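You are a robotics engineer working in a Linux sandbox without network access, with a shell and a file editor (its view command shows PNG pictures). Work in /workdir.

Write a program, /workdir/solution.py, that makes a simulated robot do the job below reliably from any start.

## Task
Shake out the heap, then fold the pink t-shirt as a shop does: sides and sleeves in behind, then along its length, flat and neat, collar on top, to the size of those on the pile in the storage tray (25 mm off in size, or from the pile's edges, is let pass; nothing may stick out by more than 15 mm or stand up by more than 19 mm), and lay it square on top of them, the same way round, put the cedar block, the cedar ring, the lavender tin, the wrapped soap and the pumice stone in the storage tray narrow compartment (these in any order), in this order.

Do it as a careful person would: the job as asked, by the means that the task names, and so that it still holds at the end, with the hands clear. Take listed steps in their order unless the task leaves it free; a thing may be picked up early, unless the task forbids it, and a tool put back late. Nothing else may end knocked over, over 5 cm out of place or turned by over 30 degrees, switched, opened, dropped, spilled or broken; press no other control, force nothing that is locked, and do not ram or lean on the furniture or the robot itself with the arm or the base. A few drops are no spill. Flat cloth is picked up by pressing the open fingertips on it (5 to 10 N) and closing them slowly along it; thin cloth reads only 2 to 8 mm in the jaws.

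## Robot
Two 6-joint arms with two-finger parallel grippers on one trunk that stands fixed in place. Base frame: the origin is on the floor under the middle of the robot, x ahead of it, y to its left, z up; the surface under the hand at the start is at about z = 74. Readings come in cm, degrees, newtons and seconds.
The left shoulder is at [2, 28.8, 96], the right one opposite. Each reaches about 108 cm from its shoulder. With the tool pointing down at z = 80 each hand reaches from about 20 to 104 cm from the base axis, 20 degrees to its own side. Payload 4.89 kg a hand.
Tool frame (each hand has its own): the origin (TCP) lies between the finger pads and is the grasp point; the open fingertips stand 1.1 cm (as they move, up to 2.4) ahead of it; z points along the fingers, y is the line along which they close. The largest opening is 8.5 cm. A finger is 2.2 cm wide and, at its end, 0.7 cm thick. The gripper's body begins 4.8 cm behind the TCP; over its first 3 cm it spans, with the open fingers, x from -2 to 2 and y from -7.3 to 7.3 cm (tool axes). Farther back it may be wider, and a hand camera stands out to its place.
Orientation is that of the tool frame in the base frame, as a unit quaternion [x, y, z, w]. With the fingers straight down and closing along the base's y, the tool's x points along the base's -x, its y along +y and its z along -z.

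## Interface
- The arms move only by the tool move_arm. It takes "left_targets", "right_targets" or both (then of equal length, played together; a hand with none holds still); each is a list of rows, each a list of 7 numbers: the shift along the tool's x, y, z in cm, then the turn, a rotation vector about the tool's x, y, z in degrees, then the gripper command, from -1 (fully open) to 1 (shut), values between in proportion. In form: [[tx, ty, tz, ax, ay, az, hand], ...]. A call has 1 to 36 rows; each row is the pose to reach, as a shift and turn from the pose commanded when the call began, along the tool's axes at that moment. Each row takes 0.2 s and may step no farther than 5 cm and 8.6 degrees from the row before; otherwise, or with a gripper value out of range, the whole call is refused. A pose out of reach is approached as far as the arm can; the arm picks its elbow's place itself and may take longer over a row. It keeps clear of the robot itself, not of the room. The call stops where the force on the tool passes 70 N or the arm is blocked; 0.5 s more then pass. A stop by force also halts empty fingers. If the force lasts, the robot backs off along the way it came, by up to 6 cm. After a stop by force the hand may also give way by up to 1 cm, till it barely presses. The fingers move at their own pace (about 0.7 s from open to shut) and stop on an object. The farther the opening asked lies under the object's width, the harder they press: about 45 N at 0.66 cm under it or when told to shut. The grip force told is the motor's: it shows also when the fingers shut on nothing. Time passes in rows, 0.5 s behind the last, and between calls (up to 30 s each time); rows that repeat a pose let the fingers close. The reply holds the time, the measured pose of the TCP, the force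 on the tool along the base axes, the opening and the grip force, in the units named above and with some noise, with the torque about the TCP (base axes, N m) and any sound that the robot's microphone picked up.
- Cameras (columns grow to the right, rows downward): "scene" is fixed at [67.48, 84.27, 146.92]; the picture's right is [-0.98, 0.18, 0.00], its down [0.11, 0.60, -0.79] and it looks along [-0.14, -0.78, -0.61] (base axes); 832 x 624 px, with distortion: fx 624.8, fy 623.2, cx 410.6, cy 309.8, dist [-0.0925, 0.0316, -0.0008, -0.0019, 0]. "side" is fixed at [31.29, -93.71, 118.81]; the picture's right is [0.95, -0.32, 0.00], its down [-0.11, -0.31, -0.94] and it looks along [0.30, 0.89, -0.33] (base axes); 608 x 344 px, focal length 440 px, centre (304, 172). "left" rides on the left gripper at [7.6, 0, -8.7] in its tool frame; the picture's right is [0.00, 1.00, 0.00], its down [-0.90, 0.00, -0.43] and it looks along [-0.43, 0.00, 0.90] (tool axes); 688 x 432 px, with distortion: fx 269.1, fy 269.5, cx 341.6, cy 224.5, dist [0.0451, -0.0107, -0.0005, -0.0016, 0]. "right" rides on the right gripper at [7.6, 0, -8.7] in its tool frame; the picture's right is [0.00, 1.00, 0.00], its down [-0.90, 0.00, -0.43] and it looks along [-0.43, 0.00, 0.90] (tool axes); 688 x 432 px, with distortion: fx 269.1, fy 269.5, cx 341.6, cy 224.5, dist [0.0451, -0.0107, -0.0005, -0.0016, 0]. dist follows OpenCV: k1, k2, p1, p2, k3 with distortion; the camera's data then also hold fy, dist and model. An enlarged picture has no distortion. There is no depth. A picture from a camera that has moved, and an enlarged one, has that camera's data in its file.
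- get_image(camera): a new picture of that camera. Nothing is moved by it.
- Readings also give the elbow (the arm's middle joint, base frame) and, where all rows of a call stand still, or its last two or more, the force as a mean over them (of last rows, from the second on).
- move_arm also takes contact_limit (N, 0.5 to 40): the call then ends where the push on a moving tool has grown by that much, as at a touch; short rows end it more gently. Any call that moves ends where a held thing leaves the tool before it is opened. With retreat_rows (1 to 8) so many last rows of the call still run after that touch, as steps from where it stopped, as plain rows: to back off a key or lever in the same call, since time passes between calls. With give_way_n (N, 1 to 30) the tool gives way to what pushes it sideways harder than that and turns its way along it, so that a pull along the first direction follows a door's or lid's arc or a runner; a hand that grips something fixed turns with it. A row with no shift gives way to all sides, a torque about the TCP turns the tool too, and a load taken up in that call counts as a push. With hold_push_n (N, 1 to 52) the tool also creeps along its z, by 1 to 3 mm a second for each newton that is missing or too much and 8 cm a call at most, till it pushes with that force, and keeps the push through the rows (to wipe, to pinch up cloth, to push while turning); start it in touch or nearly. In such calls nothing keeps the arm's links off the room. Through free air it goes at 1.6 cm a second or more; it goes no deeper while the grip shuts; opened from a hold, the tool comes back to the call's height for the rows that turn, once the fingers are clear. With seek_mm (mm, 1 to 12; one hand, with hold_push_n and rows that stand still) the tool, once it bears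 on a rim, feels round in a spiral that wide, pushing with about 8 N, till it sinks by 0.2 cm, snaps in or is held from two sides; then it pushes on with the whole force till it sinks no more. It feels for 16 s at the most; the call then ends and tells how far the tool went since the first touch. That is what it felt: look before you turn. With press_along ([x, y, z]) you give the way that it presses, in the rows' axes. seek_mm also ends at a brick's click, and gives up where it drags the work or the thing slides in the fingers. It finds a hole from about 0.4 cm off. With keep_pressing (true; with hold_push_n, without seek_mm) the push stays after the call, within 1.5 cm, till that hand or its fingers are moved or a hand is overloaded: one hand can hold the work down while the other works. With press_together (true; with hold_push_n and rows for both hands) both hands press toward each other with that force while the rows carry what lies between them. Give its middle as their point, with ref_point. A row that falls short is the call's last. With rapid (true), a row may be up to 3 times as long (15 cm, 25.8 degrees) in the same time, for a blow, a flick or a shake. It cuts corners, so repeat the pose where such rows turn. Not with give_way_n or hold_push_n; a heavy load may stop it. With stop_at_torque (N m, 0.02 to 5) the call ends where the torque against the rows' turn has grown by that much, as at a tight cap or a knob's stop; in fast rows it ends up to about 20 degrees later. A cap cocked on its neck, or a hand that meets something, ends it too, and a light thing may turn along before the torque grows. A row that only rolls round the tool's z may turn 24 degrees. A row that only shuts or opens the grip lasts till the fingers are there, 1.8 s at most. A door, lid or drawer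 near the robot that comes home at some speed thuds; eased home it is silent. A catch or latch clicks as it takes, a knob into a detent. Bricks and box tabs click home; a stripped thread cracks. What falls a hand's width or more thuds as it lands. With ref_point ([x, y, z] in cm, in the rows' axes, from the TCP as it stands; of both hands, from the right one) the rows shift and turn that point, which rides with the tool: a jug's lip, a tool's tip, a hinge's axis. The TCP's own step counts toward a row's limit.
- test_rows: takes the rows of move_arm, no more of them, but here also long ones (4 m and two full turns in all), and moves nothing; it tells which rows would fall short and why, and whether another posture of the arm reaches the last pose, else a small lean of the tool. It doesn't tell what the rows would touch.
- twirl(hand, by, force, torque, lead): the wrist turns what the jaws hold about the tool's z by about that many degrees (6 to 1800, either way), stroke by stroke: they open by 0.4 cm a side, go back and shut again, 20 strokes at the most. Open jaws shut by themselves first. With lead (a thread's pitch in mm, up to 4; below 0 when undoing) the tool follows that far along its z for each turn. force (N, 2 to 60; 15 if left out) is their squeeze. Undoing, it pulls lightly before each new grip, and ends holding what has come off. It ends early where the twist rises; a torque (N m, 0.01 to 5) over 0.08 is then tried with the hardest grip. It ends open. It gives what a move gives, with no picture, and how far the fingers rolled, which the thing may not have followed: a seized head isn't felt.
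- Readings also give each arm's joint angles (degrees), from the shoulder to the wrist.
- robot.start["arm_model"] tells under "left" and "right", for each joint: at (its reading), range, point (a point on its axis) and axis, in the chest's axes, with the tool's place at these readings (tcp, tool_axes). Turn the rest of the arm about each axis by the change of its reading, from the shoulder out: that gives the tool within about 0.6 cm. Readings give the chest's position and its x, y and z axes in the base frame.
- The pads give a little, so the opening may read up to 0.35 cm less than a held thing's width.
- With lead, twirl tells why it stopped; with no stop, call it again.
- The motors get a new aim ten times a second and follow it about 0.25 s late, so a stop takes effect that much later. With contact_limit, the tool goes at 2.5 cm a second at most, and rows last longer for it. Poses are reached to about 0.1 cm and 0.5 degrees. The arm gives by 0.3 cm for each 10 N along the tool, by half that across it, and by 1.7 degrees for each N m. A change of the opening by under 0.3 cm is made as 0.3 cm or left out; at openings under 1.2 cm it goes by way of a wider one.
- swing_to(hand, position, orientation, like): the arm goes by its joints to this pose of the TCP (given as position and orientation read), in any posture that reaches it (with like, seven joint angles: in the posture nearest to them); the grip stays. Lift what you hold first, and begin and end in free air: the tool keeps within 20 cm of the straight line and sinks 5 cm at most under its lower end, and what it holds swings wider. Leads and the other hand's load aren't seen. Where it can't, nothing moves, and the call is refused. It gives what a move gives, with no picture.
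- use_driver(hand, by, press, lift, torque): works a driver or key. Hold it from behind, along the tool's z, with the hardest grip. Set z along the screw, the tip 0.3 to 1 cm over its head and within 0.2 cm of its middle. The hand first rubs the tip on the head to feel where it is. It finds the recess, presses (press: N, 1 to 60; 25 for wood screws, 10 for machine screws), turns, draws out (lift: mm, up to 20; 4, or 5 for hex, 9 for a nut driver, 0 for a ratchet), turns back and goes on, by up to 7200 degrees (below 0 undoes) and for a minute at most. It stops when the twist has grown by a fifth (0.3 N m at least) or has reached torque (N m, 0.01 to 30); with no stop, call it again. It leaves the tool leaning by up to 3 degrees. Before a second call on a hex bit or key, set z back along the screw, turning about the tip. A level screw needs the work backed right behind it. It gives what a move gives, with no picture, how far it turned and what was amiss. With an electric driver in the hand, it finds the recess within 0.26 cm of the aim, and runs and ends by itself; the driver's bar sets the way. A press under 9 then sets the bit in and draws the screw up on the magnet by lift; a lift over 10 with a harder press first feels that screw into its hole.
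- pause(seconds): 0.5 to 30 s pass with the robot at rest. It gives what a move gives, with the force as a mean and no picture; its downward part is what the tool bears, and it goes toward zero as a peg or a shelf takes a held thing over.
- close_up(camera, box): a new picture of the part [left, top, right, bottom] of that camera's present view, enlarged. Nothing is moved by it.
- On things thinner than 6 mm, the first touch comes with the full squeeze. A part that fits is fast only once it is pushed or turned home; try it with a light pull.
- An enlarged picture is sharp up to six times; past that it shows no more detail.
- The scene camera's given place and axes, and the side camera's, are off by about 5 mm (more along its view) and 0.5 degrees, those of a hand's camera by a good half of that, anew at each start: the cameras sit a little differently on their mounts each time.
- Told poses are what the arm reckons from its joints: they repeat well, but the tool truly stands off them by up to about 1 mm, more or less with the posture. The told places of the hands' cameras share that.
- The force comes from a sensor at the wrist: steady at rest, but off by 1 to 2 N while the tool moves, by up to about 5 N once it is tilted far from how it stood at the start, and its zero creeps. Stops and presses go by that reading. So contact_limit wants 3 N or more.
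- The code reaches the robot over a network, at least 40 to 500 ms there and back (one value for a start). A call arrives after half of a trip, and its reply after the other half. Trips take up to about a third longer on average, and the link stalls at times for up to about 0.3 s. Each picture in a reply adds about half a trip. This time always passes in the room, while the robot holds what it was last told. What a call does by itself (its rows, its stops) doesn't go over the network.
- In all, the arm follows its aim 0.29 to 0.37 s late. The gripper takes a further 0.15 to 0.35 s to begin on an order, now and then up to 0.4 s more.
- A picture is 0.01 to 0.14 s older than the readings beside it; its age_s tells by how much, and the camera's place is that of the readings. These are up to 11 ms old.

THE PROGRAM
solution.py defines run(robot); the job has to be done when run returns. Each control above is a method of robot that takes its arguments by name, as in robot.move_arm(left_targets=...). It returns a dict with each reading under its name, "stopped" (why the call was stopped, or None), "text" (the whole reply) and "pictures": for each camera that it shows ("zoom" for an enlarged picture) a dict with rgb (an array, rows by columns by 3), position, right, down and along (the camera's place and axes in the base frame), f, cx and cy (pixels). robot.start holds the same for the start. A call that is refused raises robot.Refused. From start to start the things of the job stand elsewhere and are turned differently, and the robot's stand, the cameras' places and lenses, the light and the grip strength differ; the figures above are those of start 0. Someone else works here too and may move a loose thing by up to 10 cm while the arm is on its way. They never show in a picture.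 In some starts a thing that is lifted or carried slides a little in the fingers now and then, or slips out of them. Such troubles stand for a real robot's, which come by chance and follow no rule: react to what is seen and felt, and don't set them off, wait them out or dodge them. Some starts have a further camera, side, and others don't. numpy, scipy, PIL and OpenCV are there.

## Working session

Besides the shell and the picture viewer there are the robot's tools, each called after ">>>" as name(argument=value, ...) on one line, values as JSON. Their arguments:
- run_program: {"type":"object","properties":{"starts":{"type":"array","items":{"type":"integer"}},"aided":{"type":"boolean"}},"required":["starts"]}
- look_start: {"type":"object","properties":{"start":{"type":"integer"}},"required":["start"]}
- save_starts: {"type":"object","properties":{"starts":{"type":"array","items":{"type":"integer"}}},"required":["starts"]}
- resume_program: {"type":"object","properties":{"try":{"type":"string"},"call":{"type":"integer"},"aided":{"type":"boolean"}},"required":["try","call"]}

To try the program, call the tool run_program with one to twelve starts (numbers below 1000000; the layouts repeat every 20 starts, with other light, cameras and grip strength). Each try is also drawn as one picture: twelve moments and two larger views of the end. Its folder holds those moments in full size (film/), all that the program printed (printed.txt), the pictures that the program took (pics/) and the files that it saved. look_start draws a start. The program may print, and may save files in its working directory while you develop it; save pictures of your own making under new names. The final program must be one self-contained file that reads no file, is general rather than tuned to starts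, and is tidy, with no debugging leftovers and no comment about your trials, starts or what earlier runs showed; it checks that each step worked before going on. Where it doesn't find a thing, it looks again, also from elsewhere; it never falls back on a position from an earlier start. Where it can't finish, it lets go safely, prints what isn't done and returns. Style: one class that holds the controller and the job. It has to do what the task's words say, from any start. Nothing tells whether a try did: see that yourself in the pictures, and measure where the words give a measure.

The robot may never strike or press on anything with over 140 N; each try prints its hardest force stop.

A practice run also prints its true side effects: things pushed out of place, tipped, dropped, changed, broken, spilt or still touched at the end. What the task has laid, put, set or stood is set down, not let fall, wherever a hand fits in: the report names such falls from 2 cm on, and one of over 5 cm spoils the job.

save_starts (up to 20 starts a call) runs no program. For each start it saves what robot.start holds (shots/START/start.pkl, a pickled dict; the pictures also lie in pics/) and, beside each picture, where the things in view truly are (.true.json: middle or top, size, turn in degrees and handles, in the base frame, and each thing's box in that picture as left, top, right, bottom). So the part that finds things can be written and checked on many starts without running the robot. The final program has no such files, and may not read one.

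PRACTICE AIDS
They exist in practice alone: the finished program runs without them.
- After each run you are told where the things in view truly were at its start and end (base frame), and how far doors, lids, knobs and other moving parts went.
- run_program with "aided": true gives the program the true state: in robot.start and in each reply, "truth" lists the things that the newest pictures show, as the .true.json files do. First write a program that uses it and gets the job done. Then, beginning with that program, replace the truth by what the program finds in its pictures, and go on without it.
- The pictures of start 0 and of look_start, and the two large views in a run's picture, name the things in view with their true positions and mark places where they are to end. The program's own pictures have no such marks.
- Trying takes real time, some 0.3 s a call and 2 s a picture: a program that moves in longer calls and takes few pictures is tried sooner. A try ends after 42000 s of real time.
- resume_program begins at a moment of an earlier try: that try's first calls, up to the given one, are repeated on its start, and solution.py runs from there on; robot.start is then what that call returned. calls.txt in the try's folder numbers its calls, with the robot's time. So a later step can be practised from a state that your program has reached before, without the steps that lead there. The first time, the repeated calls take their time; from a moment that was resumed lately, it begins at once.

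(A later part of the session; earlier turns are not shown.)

```bash
cd /workdir; sed -n 760,1110p dev/main.py
```

```text
                       other: self.camera_over(other, end - 44 * way, 48, self.bearing(way))}, {})
            mask, points = self.cloth_in([self.photo(other)])
            cloth = points[mask] if mask is not None else np.empty((0, 2))
            cloth = cloth[(end - cloth) @ way > 16]
            if np.sum(self.has_room(cloth)) > 400:
                spot, way = self.tip_of(cloth, np.linalg.norm(cloth - end, axis=1))
                self.pinch_tip(other, self.inset(mask, points, spot, 1.2), way)
                return other
        raise RuntimeError("the shirt did not trail out on the table")

    def apart(self, x, span, height, lean=0.0, y=None, yaws=INWARD):
        """Poses this far apart along y, by default such that the shirt just clears the tray."""
        y = max(self.middle - 1, self.tray_edge + 35.8) if y is None else y
        return {hand: self.pose(hand, (x, y + span / 2 * SIDE[hand]), TABLE + height, yaws[hand], (lean, 0.0))
                for hand in SIDE}

    def stretch(self, most):
        """Draw the hands apart until the cloth between them is taut; gives how far apart to carry it."""
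        self.move({**{hand: self.shifted(self.now(hand), (0, most / 2 * SIDE[hand], 0)) for hand in SIDE},
                   "pace": 0.5}, contact_limit=3.5, may_stop=True)
        return self.now("left")[1] - self.now("right")[1] - 1.0

    def lay_diagonal(self):
        """Hold the shirt out between a hem corner and the opposite sleeve, and lay it down away from the robot."""
        start, end = max(self.near - 1, 21), max(self.near + 52, 72)
        self.move({hand: self.raised(hand, 8) for hand in SIDE}, {**self.apart(start + 12, 60, 52), "pace": 6.0})
        span = min(self.stretch(16), self.left_edge - self.tray_edge - 7)

        def at(x, height):
            return self.apart(x, span, height, y=self.middle + 1)

        self.move(at(start + 12, 58), *self.shake(at(start + 12, 58)), at(start, 48), at(start + 3, 40),
                  at(end - 6, 6), {**at(end, 1.5), "pace": 3.0})
        self.release(SIDE)

    def shake_by_shoulders(self, spots):
        """Shake the shirt by its shoulders and lay its hem down; then the right hand takes the far hem corner."""
        across = spots["left"] - spots["right"]
        half, slant = np.linalg.norm(across) / 2 + 0.3, 25.0
        start = np.array([*(spots["right"] + across / 2), self.wrap(self.bearing(across), 360, 90)])
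        end = np.array([self.near + 26.0, self.tray_edge + 10.0, slant])
        yaws = {"left": min(start[2] - 10, 105), "right": np.clip(start[2] + 10, 110, 155)}
        leans = {"left": np.interp(spots["left"][0], (55, 80), (0, 16)),  # keep the right wrist off the left arm
                 "right": np.interp(spots["right"][1], (10, 35), (0, 20))}

        def at(centre, height, ahead=0.0):
            centre, z = centre + [*ahead * self.heading(slant + 77), 0], TABLE + height
            left, right = self.to_world(centre, [(half, 0), (-half, 0)])
            return {"left": self.pose("left", left, z, min(centre[2], 105), (np.interp(left[0], (62, 80), (0, 20)), 0)),
                    "right": self.pose("right", right, z, yaws["right"] + centre[2] - start[2], (-9, 17))}

        self.pinch({hand: self.pose(hand, spots[hand], TABLE, yaw, leans[hand] * self.heading(yaw), level=True)
                    for hand, yaw in yaws.items()}, 5.2)
        self.move({**{hand: self.raised(hand, 16) for hand in SIDE}, "pace": 5.0},
                  *({**at(start + (end - start) * part, 16 + 60 * np.sqrt(part)), "pace": SWIFT}
                    for part in np.linspace(0.1, 1, 10)), *self.shake(at(end, 76)), {"rows": 2})
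        self.move(at(end, 63, 3), at(end, 52, 15), at(end, 37, 31), {"rows": 1})
        self.holding.remove("right")
        corner = self.to_world(end, (HEM_CORNER[1], 3))
        clear = self.shifted(self.now("right"), (0, -10, 12))
        self.move({"open": {"right": OPEN}}, {"right": clear, "left": at(end, 30, 38)["left"]},
                  {"right": self.camera_over("right", corner - [4, 8], 48), "pace": SWIFT}, {})
        mask, points = self.cloth_in([self.photo("right")])
        if mask is None:
            raise RuntimeError("the hem is not found")
        spot, _ = self.tip_of(points[mask], points[mask] @ self.heading(slant - 45))
        if np.linalg.norm(spot - corner) > 18:
            raise RuntimeError("the hem did not hang free")
        spot = self.inset(mask, points, spot + self.heading(slant + 135))
        self.pinch({"right": self.touch("right", spot, slant + 90)}, 6.0, TWO_LAYERS)

    def lay_flat(self, left_yaw=INWARD["left"]):
        """Let the shirt hang from one side, held at hem and shoulder, and lay it down toward the robot."""
        end, span = max(self.near + 5, 26), 50.0

        def at(x, height, slack=0.0):
            return self.apart(end + x, span - slack, height, yaws={**INWARD, "left": left_yaw})

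        self.move({**{hand: self.raised(hand, 20) for hand in SIDE}, "pace": 6.0}, {**at(48, 68), "pace": 6.0},
                  {"rows": 2})
        span = self.stretch(15)
        self.move(at(48, 68, 4), *self.shake(at(48, 68, 4)), at(57, 64), {"rows": 2}, at(52, 47), at(29, 26),
                  at(6, 6), {**at(0, 1.5), "pace": 3.0})
        self.release(SIDE)

    @staticmethod
    def shoulder_line(across):
        return np.interp(across, (COLLAR[-1][1], SHOULDER[1]), (COLLAR[-1][0], SHOULDER[0]))

    def collar_to(self, across):
        """The outline from the nape to this far out on a shoulder, and the same leading in on the other side."""
        half = COLLAR + [(self.shoulder_line(across), across)]
        return half, [(along, -out) for along, out in half[:0:-1]]

    def fit_part(self, mask, points, line, side, anchor, guess, shift, turn):
        """Fit a part of the shirt's outline, mirrored where side is -1, whose point anchor lies near guess.

        Gives the place of the shirt as this part tells it (the middle of its hem), and the mean miss."""
        line = (np.array(line) - anchor) * (1, side)
        place, misses = self.fit(mask, points, self.outline(line[::side]), np.array(guess), shift, turn)
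        place[:2] = self.to_world(place, np.multiply(anchor, (-1, -side)))
        return place, np.minimum(np.abs(misses), 3).mean()

    def fit_collar(self, mask, points, nape, yaw, across=12.0):
        half, other_half = self.collar_to(across)
        return self.fit_part(mask, points, other_half + half, 1, NAPE, (*nape, yaw), 7.5, 16)

    def free_shoulders(self, mask, points):
        """If the shirt lies folded on its diagonal with both shoulders free: where each hand is to pinch one."""
        cloth, line = points[mask], self.collar_to(18.0)[1] + COLLAR + SLEEVE
        guess = (np.percentile(cloth[:, 0], 1), cloth[:, 1].mean(), 135.0)
        place, miss = self.fit_part(mask, points, line, 1, SHOULDER, guess, 18, 28)
        place, collar_miss = self.fit_collar(mask, points, self.to_world(place, NAPE), place[2], 16.0)
        local = self.to_local(place, cloth)
        sleeves = local[local[:, 0] > 46, 1]
        if miss > 1.1 or collar_miss > 0.4 or min(sleeves.max(initial=0), -sleeves.min(initial=0)) < 28:
            return None
        spots = {hand: self.to_world(place, (self.shoulder_line(16.5) - 2.0, -16.5 * SIDE[hand])) for hand in SIDE}
        return {hand: self.inset(mask, points, spots[hand], 1.5) for hand in SIDE}

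    def match_spread(self, mask, points):
        """Places of a shirt whose hem is toward the tray, as its whole far side and as its collar tell it, or None."""
        cloth, line = points[mask], self.collar_to(13.0)[1] + COLLAR + SLEEVE + SIDE_AND_HEM
        nape, area = cloth[cloth[:, 1] > cloth[:, 1].max() - 3].mean(0), mask.sum() / 16
        whole, miss = self.fit_part(mask, points, line, -1, NAPE, (*nape, 90.0), 9, 16)
        flat = miss < 0.85 and area > 2400
        collar, miss = self.fit_collar(mask, points, *((self.to_world(whole, NAPE), whole[2]) if flat else (nape, 92)))
        if flat:
            return whole, collar if miss < 0.3 else whole
        return None, collar if miss < np.interp(area, (2300, 2600), (0.25, 0.45), left=0.0) else None

    def far_line(self, mask, points, whole, collar, across):
        """The spots on the hem and on the shoulder at this distance from the centre line, on the far side."""
        def along(place):
            local = self.to_local(place, points[mask])
            return local[np.abs(local[:, 1] + 13.0) < 0.5, 0]

        slope = self.shoulder_line(13.0) - self.shoulder_line(across)
        shoulder = self.to_world(collar, (along(collar).max(initial=NAPE[0] - 8) - slope - 2.6, -across))
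        if whole is None:
            hem = self.tip_of(points[mask], points[mask] @ self.heading(collar[2] - 135))[0]
        else:
            hem = self.to_world(whole, (along(whole).min(initial=8) + 2.6, -across))
        return self.inset(mask, points, hem), self.inset(mask, points, shoulder)

    def neckband(self, picture, place, z, along, across):
        """How plainly both edges of the deep front neckband show, and where, near the nape of a shirt at place."""
        rings = self.grid((-1.2, 3.5), (-1.0, 5.4), 0.1)
        arcs = (rings[..., :1] + (7.7, 6.5)) * np.moveaxis(self.heading(180 + 10 * rings[..., 1]), 0, -1)
        scores = []
        for shift in self.grid(along, across, 0.4).reshape(-1, 2):
            light = self.tones([picture], self.to_world(place, arcs + shift + (NAPE[0] + 1.4, 0)), z)[..., 2]
            sectors = cv2.resize(np.nan_to_num(light), (4, len(light)), interpolation=cv2.INTER_AREA)
            dips = (sectors[:-14] + sectors[14:]) / 2 - sectors[7:-7]
            scores.append((np.sort([*dips[3:8].max(0), *dips[25:31].max(0)])[1], *shift))
        return max(scores)

    def face_up(self, picture, *places):
        return max(self.neckband(picture, place, TABLE + 0.4, (-1.6, 1.7), (-1.6, 1.7))[0] for place in places) > 0.036

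    def shake_out(self):
        """Bring the shirt to lie flat and face up, its hem toward the tray; gives the ends of its far fold line."""
        turns = 0
        while self.readings["clock"] < PATIENCE:
            mask, points, pictures = self.view_cloth()
            whole, collar = self.match_spread(mask, points)
            if whole is not None and self.face_up(pictures["left"], whole, collar):
                return self.far_line(mask, points, whole, collar, (self.size[1] + LOOP) / 2)
            side = None if collar is None else self.far_line(mask, points, whole, collar, 20.5)
            if side and turns < 4 and 52 < np.linalg.norm(side[0] - side[1]) < 66:
                turns += 1
                self.pinch_line(*side)
                self.lay_flat()
            elif shoulders := self.free_shoulders(mask, points):
                self.shake_by_shoulders(shoulders)
                self.lay_flat(left_yaw=0.0)
            elif mask.sum() / 16 < 800:
                turns = 0
                self.unravel(self.take_lowest(self.grab_heap(points[mask].mean(0)), bunched=True), 2)
            else:
                turns = 0
                self.unravel(self.grab_tip(mask, points), 1 if mask.sum() / 16 > 1300 else 3)
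        raise RuntimeError("the shirt does not come to lie flat")

    def unravel(self, hand, times):
        """Take the lowest tip so many times, to get to two tips that lie opposite, and lay the shirt out by them."""
        for _ in range(times):
            hand = self.take_lowest(hand)
        self.lay_diagonal()

    # ---------------------------------------------------------------- folding

    def fold_first_side(self, hem, shoulder):
        """Let the shirt hang from its far fold line, and lay it down toward the robot: face down, the flap on top."""
        end, slack = self.near + 9.5, np.linalg.norm(hem - shoulder)

        def at(x, height, lean=0.0, span=slack + 3.2):
            return self.apart(end + x, span, height, lean)

        self.pinch_line(hem, shoulder)
        self.move({**{hand: self.raised(hand, 22) for hand in SIDE}, "pace": 6.0},
                  {**at(46, 56, 0, slack), "pace": 6.0}, {**at(50, 53), "pace": 2.5}, {"rows": 2})
        self.move({**at(45, 47), "pace": 3.0}, at(38, 35), at(8, 7.5, 20), {**at(3, 3, 20), "pace": 2.0},
                  {**at(0, 1.2, 20), "pace": GENTLE}, at(0, 1.2, 20, slack))
        self.release(SIDE, 3.0)

    def fold_second_side(self, place, mask, points):
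        """Carry the far hem corner and the far sleeve over onto the back, to leave a strip as wide as the pile."""
        stations, edges = self.long_edges(place, points[mask])
        slope, offset = np.polyfit(stations, edges[1], 1)
        if np.abs(edges[1] - offset - slope * stations).max() > 2:
            raise RuntimeError("the first side did not fold in cleanly")
        fold = np.array([*self.to_world(place, (0, offset - self.size[1])), place[2] + np.degrees(slope)])
        out, local = self.heading(fold[2] - 90), self.to_local(fold, points[mask])
        hem = local[np.abs(local[:, 1] + 3) < 1, 0].min()
        corner = local[np.abs(local[:, 0] - hem - 2.6) < 0.5, 1].min()
        tip = self.to_world(fold, (hem + SLEEVE[2][0], self.size[1] / 2 - SLEEVE[2][1]))
        by_sleeve, miss = self.fit_part(mask, points, SLEEVE, -1, SLEEVE[2], (*tip, fold[2]), 6, 16)
        if miss > 0.7 or abs(by_sleeve[2] - fold[2]) > 11 or not 4 < -corner < 15:
            raise RuntimeError("the second side does not lie flat")
        rims = {"left": self.to_world(by_sleeve, (53.3, -33.8)), "right": self.to_world(fold, (hem + 2.4, corner))}
        yaws = {hand: INWARD[hand] + self.bearing(out) for hand in SIDE}
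        depth = self.pinch_edge(lambda inside, lean: {
            hand: self.pose(hand, rims[hand] - out * inside, TABLE + 0.1, yaws[hand], -out * lean, level=True)
            for hand in SIDE}, 4.6, TWO_LAYERS)

        def at(part, rise, lean, pull=0.7):
            """Poses at this part of each hand's own way from the fold line, and this part of it in height."""
            poses = {}
            for hand, rim in rims.items():
                flap = (rim - fold[:2]) @ out - depth
                spot = rim - out * (depth + flap * (1 - part) + LOOP * min(part, 0)) + (0, pull * SIDE[hand])
                poses[hand] = self.pose(hand, spot, TABLE + 1.5 + flap * rise, yaws[hand], out * lean)
            return poses

        self.move({**at(0.7, 0.4, 0), "pace": 2.5}, {**at(0.0, 0.7, 15), "pace": 2.5},
                  {**at(-0.7, 0.3, 30), "pace": 2.5}, {**at(-1.0, 0.0, 35), "pace": GENTLE}, at(-1.0, 0.0, 35, 0.0))
        self.release(SIDE, 3.0)
        cuff = self.to_world(by_sleeve, np.multiply(SLEEVE[2:], (1, -1)))
        self.smooth_cuff(*(cuff - np.outer(2 * (cuff - fold[:2]) @ out - LOOP, out)))

    def smooth_cuff(self, tip, corner):
        """Stroke down the folded-in sleeve with open fingers, to roll out the cuff that the grip has curled back."""
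        yaw, opening = self.bearing(corner - tip) - 90, 7.0

        def at(beyond, height):
            spot, z = 0.55 * tip + 0.45 * corner + beyond * self.heading(yaw), TABLE + height - self.drawn_in(opening)
            return {"left": self.pose("left", spot, z, self.wrap(yaw, 180, -90), 25 * self.heading(yaw), level=True)}

        self.move({**at(-10, 9), "open": {"left": opening}, "pace": SWIFT}, {**at(-9, 1.9), "pace": 2.5},
                  {**at(-4, 1.8), "pace": GENTLE}, {**at(1.5, 1.6), "pace": GENTLE}, at(2, 12))

    def abreast(self, place, along, half, z, lean=0.0, level=False):
        """Poses side by side, this far along from a place, with the jaws along it and the fingers leaning that way."""
        centre, across = self.to_world(place, (along, 0)), self.heading(place[2] - 90)
        x, y = centre + across * half
        aside = np.clip(0.9 * (-y - 20) + 1.5 * (38 - x) + 0.25 * max(lean * across[1] * -1, 0), 0, 28)
        apart = {"left": (-aside - 12 * across[0], -aside / 3), "right": (0, 0)}  # keeps the arms off each other
        return {hand: self.pose(hand, centre + across * half * SIDE[hand], z, place[2] - 90,
                                lean * self.heading(place[2]) + apart[hand], level) for hand in SIDE}

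    def end_of(self, place, cloth, end):
        """The place of the middle of a folded shirt's hem (end -1) or shoulder line (1), and half a grip's span."""
        local = self.to_local(place, cloth) * (end, 1)
        across = local[np.abs(local[:, 0].max() - 9 - local[:, 0]) < 1.5, 1]
        middle, half = (across.min() + across.max()) / 2, min(np.ptp(across) / 2 - 3.2, 12.0)
        edge = local[np.abs(np.abs(local[:, 1] - middle) - half) < 0.5, 0].max()
        return np.array([*self.to_world(place, (end * edge, middle)), place[2]]), half

    def measure_folded(self, guess, length):
        """Look at the folded shirt; gives its place, its size, its mask and its grid."""
        mask, points, _ = self.view_cloth()
        place, size = self.measure_fold(guess, points[mask])
        _, edges = self.long_edges(place, points[mask])
        if np.abs(edges[1] - edges[-1] - self.size[1]).max() > 6 or abs(size[0] - length) > 6:
            raise RuntimeError("the shirt did not fold to the pile's size")
        return place, size, mask, points

    def fold_hem(self, strip, size, mask, points):
        """Draw the strip to where both hands reach its collar end, and carry its hem over onto the shoulders."""
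        hem, half = self.end_of(strip, points[mask], -1)
        top, _ = self.end_of(strip, points[mask], 1)
        top[:2] = self.to_world(top, (size[0] / 2 - self.to_local(strip, top)[0], 0))
        nape = self.to_world(top, (NAPE[0] - COLLAR[2][0], 0))
        before = self.to_world(self.fit_collar(mask, points, nape, strip[2])[0], NAPE)
        gap = self.to_local(self.tray, self.to_world(hem, [(0, half), (0, -half)]))[:, 1].min() - TRAY_SIZE[1] / 2
        depth = self.pinch_edge(lambda inside, lean: self.abreast(hem, inside, half, TABLE + 0.2, lean, True),
                                5.0, 0.45, outside=min(0.7, gap - 2.3))
        flap = size[0] - self.size[0] - depth
        drag = max(top[1] - max(self.near + 9.0, self.tray_edge + self.size[0] + 3.5), 0.0)
        crease = np.array([*self.to_world(hem, (depth + flap - drag, 0)), strip[2]])
        half += 0.4
        self.move({**self.abreast(crease, drag - flap + 2.5, half, TABLE + 9), "pace": 2.5},
                  {**self.abreast(crease, 2.5 - flap, half, TABLE + 9), "pace": 3.0},
                  {**self.abreast(crease, -0.6 * flap, half, TABLE + 0.7 * flap), "pace": 3.0},
                  {**self.abreast(crease, -0.1 * flap, half, TABLE + 0.85 * flap), "pace": 3.0},
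                  {**self.abreast(crease, 0.35 * flap, half, TABLE + 0.65 * flap), "pace": 3.0}, {"rows": 2})
        mask, points = self.cloth_in([self.photo("right")])
        after = before - drag * self.heading(strip[2])
        if mask is not None:
            collar, miss = self.fit_collar(mask, points, after, strip[2])
            after = self.to_world(collar, NAPE) if miss < 0.45 else after
        top[:2] += after - before
        end = flap - self.size[0] - 1.5 * LOOP
        lean = np.interp(top[1] - self.near, (9, 14), (-25, -15))
        self.move({**self.abreast(top, end - 7, half, TABLE + 8, lean + 5), "pace": 3.0},
                  {**self.abreast(top, end - 2, half, TABLE + 3.5, lean), "pace": 2.0},
                  {**self.abreast(top, end, half, TABLE + 2.0, lean), "pace": GENTLE})
        self.release(SIDE, 3.0)

    def fold(self, hem, shoulder):
        """Fold the flat shirt, sides first; gives its place, its size, its mask and its grid."""
        place = np.array([self.near + 21, self.middle, 90.0])
        self.fold_first_side(hem, shoulder)
        self.fold_second_side(place, *self.view_cloth()[:2])
        self.fold_hem(*self.measure_folded(place, COLLAR[2][0] + 1))
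        return self.measure_folded(place, self.size[0])

    # ---------------------------------------------------------------- the pile

    def lay_on_pile(self, bundle, size, mask, points):
        """Pick the folded shirt up by its shoulders and hem, and lay it on the pile face up, its fold first.

        Gives the place of its collar end, and half the span of the grip."""
        edge, half = self.end_of(bundle, points[mask], 1)
        self.travel(**self.abreast(edge, -5, half, TABLE + 18))
        depth = self.pinch_edge(lambda inside, lean: self.abreast(edge, -inside, half, TABLE + 0.4, -lean, True),
                                OPEN, 0.8, outside=0.3)
        hang = self.to_local(bundle, edge)[0] - depth + size[0] / 2
        start = np.array([*self.to_world(edge, (-depth - 0.8 * hang, 0)), edge[2]])
        end = np.array([*self.to_world(self.pile, (1.2 - size[0] / 2, 0)), self.wrap(self.pile[2] + 180, 360, edge[2])])
        high, half = PILE_TOP + hang + 4, half + 0.3
        legs = [{**self.abreast(start, 0.6 * hang, half, TABLE + 0.4 * hang), "pace": 2.5},
                {**self.abreast(start, 0, half, high), "pace": 3.5}]
        for part in np.sin(np.linspace(0, np.pi / 2, 19)[1:]) ** 2:
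            legs.append({**self.abreast(start + (end - start) * part, 0, half, high), "pace": 2 * SWIFT})
        self.move(*legs, {"rows": 3})
        legs = [{**self.abreast(end, 0, half, PILE_TOP + hang + 1), "pace": 2.0}]
        for part in np.linspace(0, 1, 15)[1:]:
            z = PILE_TOP + hang + 1 - (hang - 1) * part
            legs.append(self.abreast(end, -hang * part, half, z, 25 * part))
        self.move(*legs)
        self.release(SIDE, 4.0)
        return np.array([*self.to_world(end, (-size[0], 0)), end[2]]), half

    def draw_taut(self, collar):
        """Draw the slack out of the shirt's upper half with shut fingertips on its chest."""
        def at(behind, z):
            return self.abreast(collar, behind, 9.5, PILE_TOP + z)

        self.move({**at(16, 12), "open": dict.fromkeys(SIDE, SHUT)}, at(16, 4), {**at(16, 1.15), "pace": 1.0}, {},
```

```bash
cd /workdir; sed -n 1110,1400p dev/main.py; cat dev/x8.py; cat dev/wrap.py
```

```text
        self.move({**at(16, 12), "open": dict.fromkeys(SIDE, SHUT)}, at(16, 4), {**at(16, 1.15), "pace": 1.0}, {},
                  {**at(13.9, 1.15), "pace": 0.7}, {}, {**at(13.9, 7), "pace": 2.5})

    def smooth_shoulders(self, collar, half):
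        """Stroke along both shoulders with shut fingers, to roll out what the grip has curled back."""
        def at(behind, z):
            return self.abreast(collar, behind, half, PILE_TOP + z, -30)

        self.move({**at(14, 8), "open": dict.fromkeys(SIDE, SHUT)}, {**at(12, 2.6), "pace": 2.0},
                  {**at(8, 2.1), "pace": GENTLE}, {**at(3, 1.7), "pace": GENTLE}, {**at(0, 1.7), "pace": GENTLE},
                  at(0, 12))

    def view_pile(self):
        """The uppermost shirt in the tray: its points in the pile's own axes, and their heights."""
        aside = self.pose("left", (48, self.middle - 15), max(TABLE + 25, self.now("left")[2]), self.now("left")[3])
        self.move({"left": aside, "right": self.raised("right", 6), "pace": SWIFT})
        pictures = []
        for side in (3.5, -3.5):
            self.travel(right=self.camera_over("right", self.pile[:2] + (side, side + 1), 58, back=9.5))
            pictures.append(self.photo("right"))
        return self.read_pile(pictures)

    def read_pile(self, pictures):
        local = self.grid((-26, 26), (-22, 22))
        points = self.to_world(self.pile, local)
        heights, scores = self.relief(pictures, points, np.arange(TABLE, PILE_TOP + 9, 0.25), 6)
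        tops = [self.top_shirt(picture, points, PILE_TOP + 1) for picture in pictures]
        if any(top is None for top in tops):
            raise RuntimeError("no shirt is seen in the tray")
        heights = TABLE + cv2.medianBlur((4 * (heights - TABLE) * (scores > 0.5)).astype("u1"), 7) / 4
        return local[tops[0] & tops[1]], heights[tops[0] & tops[1]]

    def judge_pile(self, level):
        """How far the laid shirt's collar end falls short of the pile's, its worst other edge, and its highest hump."""
        def reach(axis, end, stations):
            return np.array([(end * cloth[np.abs(cloth[:, 1 - axis] - station) < 0.5, axis]).max(initial=0.0)
                             for station in stations])

        cloth, heights = self.view_pile()
        length, width = self.size / 2
        inner = (np.abs(cloth) < (length - 3, width - 2)).all(1)
        if inner.sum() < 8 * self.size.prod() or np.median(heights[inner]) < level + 0.9:
            raise RuntimeError("the shirt has not come to lie on the pile")
        edges = [reach(0, -1, (-9, 0, 9)) - length, *(reach(1, end, (-13, -4, 5)) - width for end in (1, -1))]
        hump = np.percentile(heights[inner], 99) - np.median(heights[inner])
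        cloth = cloth[heights > level + 0.7]
        return length - 1.2 - np.mean(reach(0, 1, (-10.5, -7.5, 7.5, 10.5))), np.abs(edges).max(), hump

    def neaten(self, collar, half, level):
        """Uncurl the collar end of the shirt on the pile if it needs it; tells whether the shirt can be left so."""
        short, askew, hump = self.judge_pile(level)
        for remedy in (lambda: self.draw_taut(collar), lambda: self.smooth_shoulders(collar, half)):
            if short > 2.4 and askew < 3.5:
                self.travel(**self.abreast(collar, 16, half, PILE_TOP + 20))
                remedy()
                short, askew, hump = self.judge_pile(level)
        return max(short, askew) < 3.5 and hump < 3.5

    def take_back(self, level):
        """If the shirt lies on the pile, lift it off and lay it out on the table again."""
        cloth, heights = self.view_pile()
        inner = (np.abs(cloth) < self.pile_size / 2 - 4).all(1) & (heights > level + 0.9)
        if inner.sum() > 1000:
            best = np.linalg.norm(cloth[inner] - cloth[inner].mean(0), axis=1).argmin()
            spot, z = self.to_world(self.pile, cloth[inner][best]), PILE_TOP + (heights[inner][best] - level) / 2
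            self.travel(left=self.rest("left"))
            self.pinch({"right": self.touch("right", spot, INWARD["right"], z)}, 6.0)
            self.move({"right": self.raised("right", 30)})
            self.unravel(self.take_lowest("right", bunched=True), 2)

    def do_shirt(self):
        """Shake out, fold and lay the shirt, starting afresh from however it lies after a step that went wrong."""
        level = None  # of the bare pile, from when the shirt is carried there
        for _ in range(8):
            try:
                if level is not None:
                    self.take_back(level)
                    level = None
                folded = self.fold(*self.shake_out())
                self.find_pile()
                level = np.median(self.view_pile()[1])
                if self.neaten(*self.lay_on_pile(*folded), level):
                    self.undone.remove("the t-shirt")
                    return
                print("folding the shirt: it does not lie neatly on the pile")
            except (RuntimeError, ValueError) as trouble:
                print("folding the shirt:", trouble)
                self.let_go()
            if self.readings["clock"] > PATIENCE:
                break
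        raise RuntimeError("the shirt could not be folded and laid on the pile")

    # ---------------------------------------------------------------- the small things

    @property
    def compartment(self):
        return np.array([*self.to_world(self.tray, (0, COMPARTMENT_OFFSET)), self.tray[2]])

    def beyond(self, name, place, points):
        """How far points lie outside a thing that stands at a place."""
        _, length, width, _ = THINGS[name]
        local = np.abs(self.to_local(place, points))
        if length == width:
            return np.linalg.norm(local, axis=-1) - length / 2
        return (local - (length / 2, width / 2)).max(-1)

    def spot_thing(self, name, picture, centre, reach):
        """The best match for a thing within reach of centre: its score, its place, and the level that it stands on."""
        look, length, width, height = THINGS[name]
        cell = 0.12
        points = self.grid(centre[0] + np.array([-reach, reach]), centre[1] + np.array([-reach, reach]), cell)
        tones = self.tones([picture], points, BOARD_TOP + height)
        inside = self.within(self.compartment, COMPARTMENT_SIZE, points, -0.4)
        possible = (points[..., 0] > self.near + 1) & (points[..., 0] < self.far - 1)
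        if look == "cream":
            possible &= inside | ~self.within(self.tray, TRAY_SIZE, points, 1.0)
            possible &= self.tub is None or ~self.within(self.tub, TUB_SIZE, points, 3.0)
        likeness = self.likeness(tones, look, inside) * possible
        window = self.grid((-40, 41), (-40, 41), 1) * cell

        def match(yaw):
            beyond = self.beyond(name, np.array([0, 0, yaw]), window)
            top = np.clip(0.5 - beyond / cell, 0, 1) * (beyond > -RING_WALL if "ring" in name else 1)
            rest = np.clip(0.5 - (beyond - 0.8) / cell, 0, 1) - top
            scores = cv2.filter2D(likeness, -1, top / top.sum() - rest / rest.sum(), borderType=cv2.BORDER_CONSTANT)
            return scores.max(), *points[np.unravel_index(scores.argmax(), scores.shape)], yaw

        best = match(self.tray[2])
        if length != width:
            best = max(map(match, max(map(match, range(0, 180, 12)))[3] + np.arange(-7.5, 8, 1.5)))
        place = np.array(best[1:])
        around = np.abs(self.beyond(name, place, points) - 1.0) < 0.5
        if self.coloured(tones, "slate")[around].mean() > 0.3:
            return best[0], place, BOARD_TOP
        return best[0], place, TRAY_FLOOR if self.within(self.tray, TRAY_SIZE, place[:2]) else TABLE

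    def locate_things(self, set_down):
        """Look into the compartment, at the board and, if need be, round about; gives the places of the things.

        A thing that the hand has felt come to rest in the compartment is there, unless it is plainly seen elsewhere."""
        board = self.to_world(self.tray, (TRAY_SIZE[0] / 2 + 12, 4))
        best = {name: (PLAIN, set_down[name]) if name in set_down else (LIKE, None) for name in THINGS}
        for count, centre in enumerate((self.compartment[:2], board, board + [0, 20], board - [0, 18], self.tray[:2])):
            self.travel(right=self.camera_over("right", centre, 38, back=9.5))
            picture = self.photo("right")
            for name in THINGS:
                best[name] = max(best[name], self.spot_thing(name, picture, centre, 23)[:2], key=lambda match: match[0])
            seen = {name: match for name, match in best.items() if match[1] is not None}
            places = {name: place for name, (score, place) in seen.items() if not any(
                better > score and np.linalg.norm(other[:2] - place[:2]) < 1.5 for better, other in seen.values())}
            if count and len(places) == len(THINGS):
                break
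        return {**set_down, **places}

    def stowed(self, name, place):
        corners = self.to_world(place, self.corners(np.array(THINGS[name][1:3])))
        return self.within(self.compartment, COMPARTMENT_SIZE, corners, 0.8).all()

    def free_slot(self, name, others, way):
        """The first spot this way along the compartment with room for the fingers, else the roomiest; and its room."""
        length, width = THINGS[name][1:3]
        slots = way * np.arange(length - COMPARTMENT_SIZE[0], COMPARTMENT_SIZE[0] - length, 0.2) / 2
        room = (COMPARTMENT_SIZE[0] - length) / 2 - np.abs(slots)
        for other, place in others.items():
            corners = self.to_local(self.compartment, self.to_world(place, self.corners(np.array(THINGS[other][1:3]))))
            low, high = corners.min(0), corners.max(0)
            if max(low[1], -high[1]) < width / 2 + 0.5:
                room = np.minimum(room, np.maximum(low[0] - slots, slots - high[0]) - length / 2)
        best = np.minimum(room, FINGER_ROOM).argmax()
        return self.to_world(self.compartment, (slots[best], 0)), room[best]

    def choose_grip(self, name, place, others, room, failures):
        """The grip that keeps the fingers clearest: its yaw, its span, and its yaw in the compartment."""
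        _, length, width, _ = THINGS[name]
        lengthwise, crosswise = self.tray[2] + 90, self.tray[2]
        if length == width:
            grips = [(yaw, length, lengthwise if room > 1.4 else crosswise) for yaw in (90, 70, 110, 45, 20, 0, -25)]
        else:
            grips = [(place[2] + 90, length, lengthwise)] * int(room > 1.4) + [(place[2], width, crosswise)]

        def clearance(grip):
            finger = self.grid((-1.1, 1.2), (grip[1] / 2 + 0.9, grip[1] / 2 + 2.2), 0.55).reshape(-1, 2)
            fingers = self.to_world(np.array([*place[:2], grip[0]]), np.vstack([finger, -finger]))
            walls = [np.abs((np.abs(self.to_local(box, fingers)) - np.divide(size, 2)).max(-1)) - 0.3
                     for box, size in ((self.tray, TRAY_SIZE), (self.compartment, COMPARTMENT_SIZE))]
            return min(1.0, np.min(walls + [self.beyond(other, at, fingers) for other, at in others.items()]))

        grips.sort(key=clearance, reverse=True)
        yaw, span, final_yaw = grips[failures // 2 % len(grips)]
        return clearance((yaw, span)), self.wrap(yaw, 180, 45), span, final_yaw

    def carry_thing(self, name, others, rough, failures):
        """Look at a thing closely, take it, and set it down lengthwise in the compartment; gives its place there."""
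        self.travel(right=self.camera_over("right", rough[:2], 24, back=9.5))
        score, place, foot = self.spot_thing(name, self.photo("right"), rough, 12)
        if score < LIKE:
            raise RuntimeError("it is no longer where it was seen")
        goal, room = self.free_slot(name, others, -1 if failures % 3 == 2 else 1)
        _, yaw, span, final_yaw = self.choose_grip(name, place, others, room, failures)
        entry, clear = self.to_world(self.compartment, (COMPARTMENT_SIZE[0] / 2 + 7, 0)), TRAY_RIM + 1.6

        def at(xy, height, angle=final_yaw):
            return {"right": self.pose("right", xy, height + 0.5 - self.drawn_in(span), angle, level=True)}

        def carry(start, end):
            self.move({**at(start[0], clear, start[1]), "pace": GENTLE}, {**at(entry, clear), "pace": 3.5},
                      {**at(end[0], clear, end[1]), "pace": 3.5}, {})
            if self.readings["right_grip_force"] < 5:
                raise RuntimeError("it has slipped out of the fingers")

        def lower(xy, height, angle):
            self.move({**at(xy, height + 1.0, angle), "pace": 0.5}, {**at(xy, height - 0.1, angle), "pace": 0.15},
                      contact_limit=5, may_stop=True)
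            return self.now("right")[2] - at(xy, height)["right"][2] < 1.55

        self.move({**at(place, foot + 5, yaw), "open": {"right": span + 1.8}, "pace": SWIFT}, {})
        score, latest, _ = self.spot_thing(name, self.photo("right"), place, 8)
        if score > LIKE and np.linalg.norm(latest[:2] - place[:2]) > 1.5:
            raise RuntimeError("it has been moved")
        self.move({**at(place, foot, yaw), "pace": 0.5}, contact_limit=8)
        self.move({"open": {"right": span - 0.45}}, {"rows": 2})
        if not span - 0.41 < self.width("right") < span + 0.9 or self.readings["right_grip_force"] < 5:
            raise RuntimeError("the fingers did not get hold of it")
        carry((place, yaw), (goal, final_yaw))
        if not lower(goal, TRAY_FLOOR, final_yaw):
            carry((goal, final_yaw), (place, yaw))
            lower(place, foot, yaw)
            raise RuntimeError("something is in its way in the compartment")
        self.move({"open": {"right": span + 0.7}}, {**at(goal, clear + 3), "pace": GENTLE})
        return np.array([*goal, self.tray[2]])

    def do_things(self):
        """Carry one thing after another, the freest first, until all are seen to lie in the compartment."""
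        self.travel(left=self.rest("left"))
        if not any(self.read_tray(*view) for view in self.tray_views()):
            print("the tray's rim is partly hidden: going by where it was last seen")
        failures, set_down = dict.fromkeys(THINGS, 0), {}
        for _ in range(20):
            places = self.locate_things(set_down)
            outside = [name for name in places if not self.stowed(name, places[name])]
            self.undone = [f"the {name}" for name in THINGS if name in outside or name not in places]
            if not outside:
                break

            def others(name):
                return {other: place for other, place in places.items() if other != name}

            def difficulty(name):
                return failures[name] - self.choose_grip(name, places[name], others(name), FINGER_ROOM, 0)[0]

            name = min(outside, key=difficulty)
            try:
                set_down.pop(name, None)
                set_down[name] = self.carry_thing(name, others(name), places[name], failures[name])
            except RuntimeError as trouble:
                print(f"putting the {name} away:", trouble)
                failures[name] += 1
                self.move({"open": {"right": min(self.opening["right"] + 1.2, OPEN)}},
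                          {"right": self.raised("right", 8), "pace": GENTLE}, may_stop=True)

    # ---------------------------------------------------------------- the job

    def do_job(self):
        self.survey()
        self.clear_tub()
        self.do_shirt()
        self.do_things()

    def withdraw(self):
        if self.tray is not None:
            self.travel(**{hand: self.rest(hand) for hand in SIDE})

    def run(self):
        for part in (self.do_job, self.return_tub, self.withdraw):
            try:
                part()
            except (RuntimeError, ValueError, self.robot.Refused) as trouble:
                print("stopped:", trouble)
                self.let_go()
        print("not done: " + ", ".join(self.undone) if self.undone else "the job is done")


def run(robot):
    ShirtJob(robot).run()


class Enough(Exception):
    pass


class Job(Dev):
    filming = False
    flips = 0
    looks = 0
    lifted = None

    def check(self, name):
        if not self.mock and name in ("take_lowest", "lay_flat") and time.time() - _T0 > (8000 if name == "take_lowest" else 10000):
            raise Enough(name)

    # ---- mock hooks
    def grab_heap(self, *a):
        hand = super().grab_heap(*a)
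        if self.mock:
            self.robot.c.pin[hand] = tuple(v[:1] for v in self.robot.c.pin[hand])
        return hand

    def lay_diagonal(self):
        super().lay_diagonal()
        if self.mock:
            self.mock_flat(1)

    def lay_flat(self, *a, **k):
        super().lay_flat(*a, **k)
        if self.mock:
            self.mock_flat(1)

    def face_up(self, *a):
        self.flips += 1
        out = super().face_up(*a)
        return self.flips > 1 if self.mock else out

    def judge_pile(self, *a):
        if self.mock:
            self.view_pile()
            self.looks += 1
            return (3.0 if self.looks < 3 else 1.0, 1.0, 1.0)
        return super().judge_pile(*a)

    def spot_thing(self, name, picture, centre, reach):
        if self.mock:
            t = self.robot.T[name]
            return 0.9 * (np.abs(np.array(t["centre"][:2]) - centre[:2]).max() < reach), np.array([*t["centre"][:2], t["yaw"] if t["size"][0] > t["size"][1] + .5 else t["yaw"] + 90 if t["size"][1] > t["size"][0] + .5 else 0.0]), BOARD_TOP
        out = super().spot_thing(name, picture, centre, reach)
        t = self.things.get(name)
        if out[0] > 0.35 or reach < 20:
            print("   spot", name, reach, fmt(out), "true", t and (t["centre"], t.get("yaw")))
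        return out

    def carry_thing(self, name, *a):
        if self.mock:
            self.lifted = name
        out = super().carry_thing(name, *a)
        if self.mock:
            self.robot.T[name].update(centre=self.now("right")[:3].tolist(), yaw=self.tray[2] + (0 if self.robot.T[name]["size"][0] >= self.robot.T[name]["size"][1] else 90))
            self.lifted = None
        return out

    def send(self, tracks, options):
        out = super().send(tracks, options)
        if self.mock and self.lifted and self.opening["right"] < THINGS[self.lifted][1]:
            self.readings = dict(self.readings, right_grip_force=19, right_gripper_width=self.opening["right"] + 0.45)
        return out

    # ---- filming and trials
    def move(self, *legs, **k):
        out = super().move(*legs, **k)
        if self.holding and self.filming:
            self.snap("scene")
        return out

    def lay_on_pile(self, *a):
        self.filming = True
        return super().lay_on_pile(*a)

    def shake_by_shoulders(self, *a):
        self.filming = True
        try:
            super().shake_by_shoulders(*a)
        finally:
            self.filming = False

    def measure_folded(self, guess, length):
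        mask, points, _ = self.view_cloth()
        place, size = self.measure_fold(guess, points[mask])
        _, edges = self.long_edges(place, points[mask])
        print("   widths", np.round(edges[1] - edges[-1], 1)[::2])
        if (np.abs(edges[1] - edges[-1] - self.size[1]).max() > 6 or abs(size[0] - length) > 6) and not self.mock:
            raise RuntimeError("the shirt did not fold to the pile's size")
        return place, size, mask, points

    def view_pile(self):
        if self.mock:
            self.read_pile = lambda pictures: (np.zeros((5, 2)), np.full(5, 78.0))
        out = super().view_pile()
        if not self.mock:
            self.zoom("right", self.pile, (46, 38), PILE_TOP + 2)
            self.snap("scene", "side")
        return out

    def neaten(self, collar, half, level):
        self.filming = False
        print("   level", level)
        try:
            good = super().neaten(collar, half, level)
            if self.mock or time.time() - _T0 < 13500:
                print("   PAT")
                at = lambda z, behind: self.abreast(collar, behind, 9.0, PILE_TOP + z)
                self.travel(**at(20, 28))
                for behind in (28, 31.5) if self.layout % 2 else (29,):
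                    self.move({**at(7, behind), "open": dict.fromkeys(SIDE, 6.0)})
                    self.move({**at(0.0, behind), "pace": 0.5}, contact_limit=8, may_stop=True)
                    self.move({"rows": 3}, {**at(7, behind), "pace": 2.0})
                self.judge_pile(level)
        except RuntimeError as e:
            print("   neaten:", e)
            good = False
        print("   good", good)
        return good or time.time() - _T0 > 8000

    def take_back(self, level):
        if not self.mock and time.time() - _T0 > 9000:
            raise Enough("take_back")
        super().take_back(level)

    def do_shirt(self):
        print(self.near, self.far, self.left_edge, fmt(self.pile), fmt(self.pile_size), fmt(self.tray))
        try:
            super().do_shirt()
        except Enough as e:
            builtins.print("capped", e)
            self.filming = False
            self.let_go()
        self.filming = False


# ======================================================================= development only
import time, json, traceback, builtins
_log = open("log.txt", "w")
_T0 = time.time()


def print(*a):
    builtins.print(*a, file=_log, flush=True)


def fmt(v):
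        if "rgb" in v:
            return "pic"
        return "{" + " ".join(f"{k}:{fmt(x)}" for k, x in v.items() if k not in ("rgb", "tones")) [:300] + "}"
    if isinstance(v, (list, tuple)):
        return "(" + " ".join(map(fmt, v)) + ")"
    if isinstance(v, np.ndarray):
        return "[" + " ".join(f"{x:.1f}" for x in v.ravel()) + "]" if v.size < 10 and v.dtype.kind in 'fi' else f"<{v.shape}>"
    if isinstance(v, (float, np.floating)):
        return f"{v:.3f}" if abs(v) < 1 else f"{v:.1f}"
    return str(v)


STARTS = np.array([[54.5, 13.38, 108.55], [61.09, 15.64, 110.04], [55.78, 5.69, 103.56], [57.25, 19.49, 106.69], [62.82, 15.59, 102.21], [54.45, 13.5, 106.48], [52.14, 20.66, 108.48], [55.82, 4.96, 106.48], [55.04, 10.57, 108.28], [55.0, 11.04, 104.44], [53.74, 16.17, 108.2], [55.04, 10.64, 108.45], [55.9, 4.27, 102.39], [55.35, 8.63, 102.94], [54.61, 12.3, 102.64], [56.49, 21.81, 109.39], [63.46, 25.85, 111.45], [55.75, 5.6, 106.07], [59.71, 21.68, 111.01], [56.08, 0.16, 107.53]])


class Dev(ShirtJob):
    def __init__(self, robot):
        super().__init__(robot)
        self.layout = int(np.linalg.norm(STARTS - robot.start["left_position"], axis=1).argmin())
        self.mock = robot.start.get("mock")
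        self.calls = 0
        self.T = None

    def send(self, tracks, options):
        out = super().send(tracks, options)
        self.calls += 1
        L = self.readings
        print(f"   {time.time()-_T0:.0f}s c{L['clock']:.1f} #{self.robot.n if self.mock else self.calls} n{len(next(iter(tracks.values())))} {fmt(options) if options else ''} {(out or '')[:70]}",
              *[f"| {h[0]} {fmt(self.now(h))} e{np.linalg.norm(self.now(h)[:3]-tracks[h][-1][:3]):.1f} F{fmt(np.array(L[h+'_wrist_force']))} w{L[h+'_gripper_width']} g{L[h+'_grip_force']:.0f}" for h in tracks],
              [l for l in L.get("text", "").split("\n") if "ound" in l] or "")
        self.note(L)
        return out

    def note(self, L):
        for t in L.get("truth") or []:
            if t["name"] == "pink t-shirt" and t != self.T:
                self.T = t
                print("        T", fmt([np.array(p) for p in t["own_corners"] + [t["neck"]]]), {k: v for k, v in t.items() if k not in ("own_corners", "neck", "name", "box", "corners")})

    def photo(self, hand):
        L = self.robot.get_image(camera=hand)
        self.calls += 1
        self.note(L)
        self.things = {t["name"]: t for t in L.get("truth") or []}
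        print(f"   photo #{self.calls} {hand}")
        return dict(self.develop(L["pictures"][hand]), shut=hand in self.holding)

    def zoom(self, hand, place, size, z):
        picture = self.photo(hand)
        u, v, _ = self.project(picture, self.to_world(place, self.corners(size)), z)
        box = [int(max(u.min(), 0)), int(max(v.min(), 0)), int(min(u.max(), 687)), int(min(v.max(), 431))]
        self.robot.close_up(camera=hand, box=box)
        self.calls += 1

    def snap(self, *cams):
        for c in cams:
            if not self.mock:
                try:
                    self.note(self.robot.get_image(camera=c))
                    self.calls += 1
                    if c in SIDE:
                        print(f"   photo #{self.calls} snap")
                except Exception:
                    pass

    def mock_flat(self, s=-1):
        c = self.robot.c
        c.x = np.c_[max(self.near + 5, 26) + 21 + s * -c.uv[:, 0], self.middle + s * (c.uv[:, 1] - 33), 74.3 + 0 * c.uv[:, 0]]
        c.v[:] = 0

    def check(self, name):
        pass


def traced(name):
    inner = getattr(Dev, name)
    static = isinstance(ShirtJob.__dict__.get(name), staticmethod)

    def outer(self, *a, **k):
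        if name != "fit_part":
            print(f"> {name}", fmt(a), fmt(k) if k else "")
        self.check(name)
        out = inner(*a, **k) if static else inner(self, *a, **k)
        if out is not None:
            print(f"< {name}", fmt(out), fmt(self.tub) if name == "read_tub" else "")
        if name.startswith("match_"):
            print("   area", a[0].sum() / 16)
        return out
    setattr(Dev, name, outer)


for _n in """survey find_tray find_pile find_tub read_tub move_tub view_cloth pinch release let_go grab_heap heap_top take_lowest stretch lay_diagonal lay_flat
 free_shoulders match_spread neckband far_line grab_tip shake_by_shoulders pinch_line pinch_tip fold_first_side fold_second_side smooth_cuff fit_part end_of
 measure_folded fold_hem measure_fold lay_on_pile draw_taut smooth_shoulders view_pile judge_pile neaten take_back locate_things carry_thing free_slot""".split():
    if hasattr(Dev, _n):
        traced(_n)


def run(robot):
    job = Job(robot)
    try:
        job.run()
    except Exception as e:
        print(traceback.format_exc())
        builtins.print("EXC", repr(e)[:150])
    builtins.print(f"clock {job.readings['clock']:.0f} real {time.time()-_T0:.0f}")
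```

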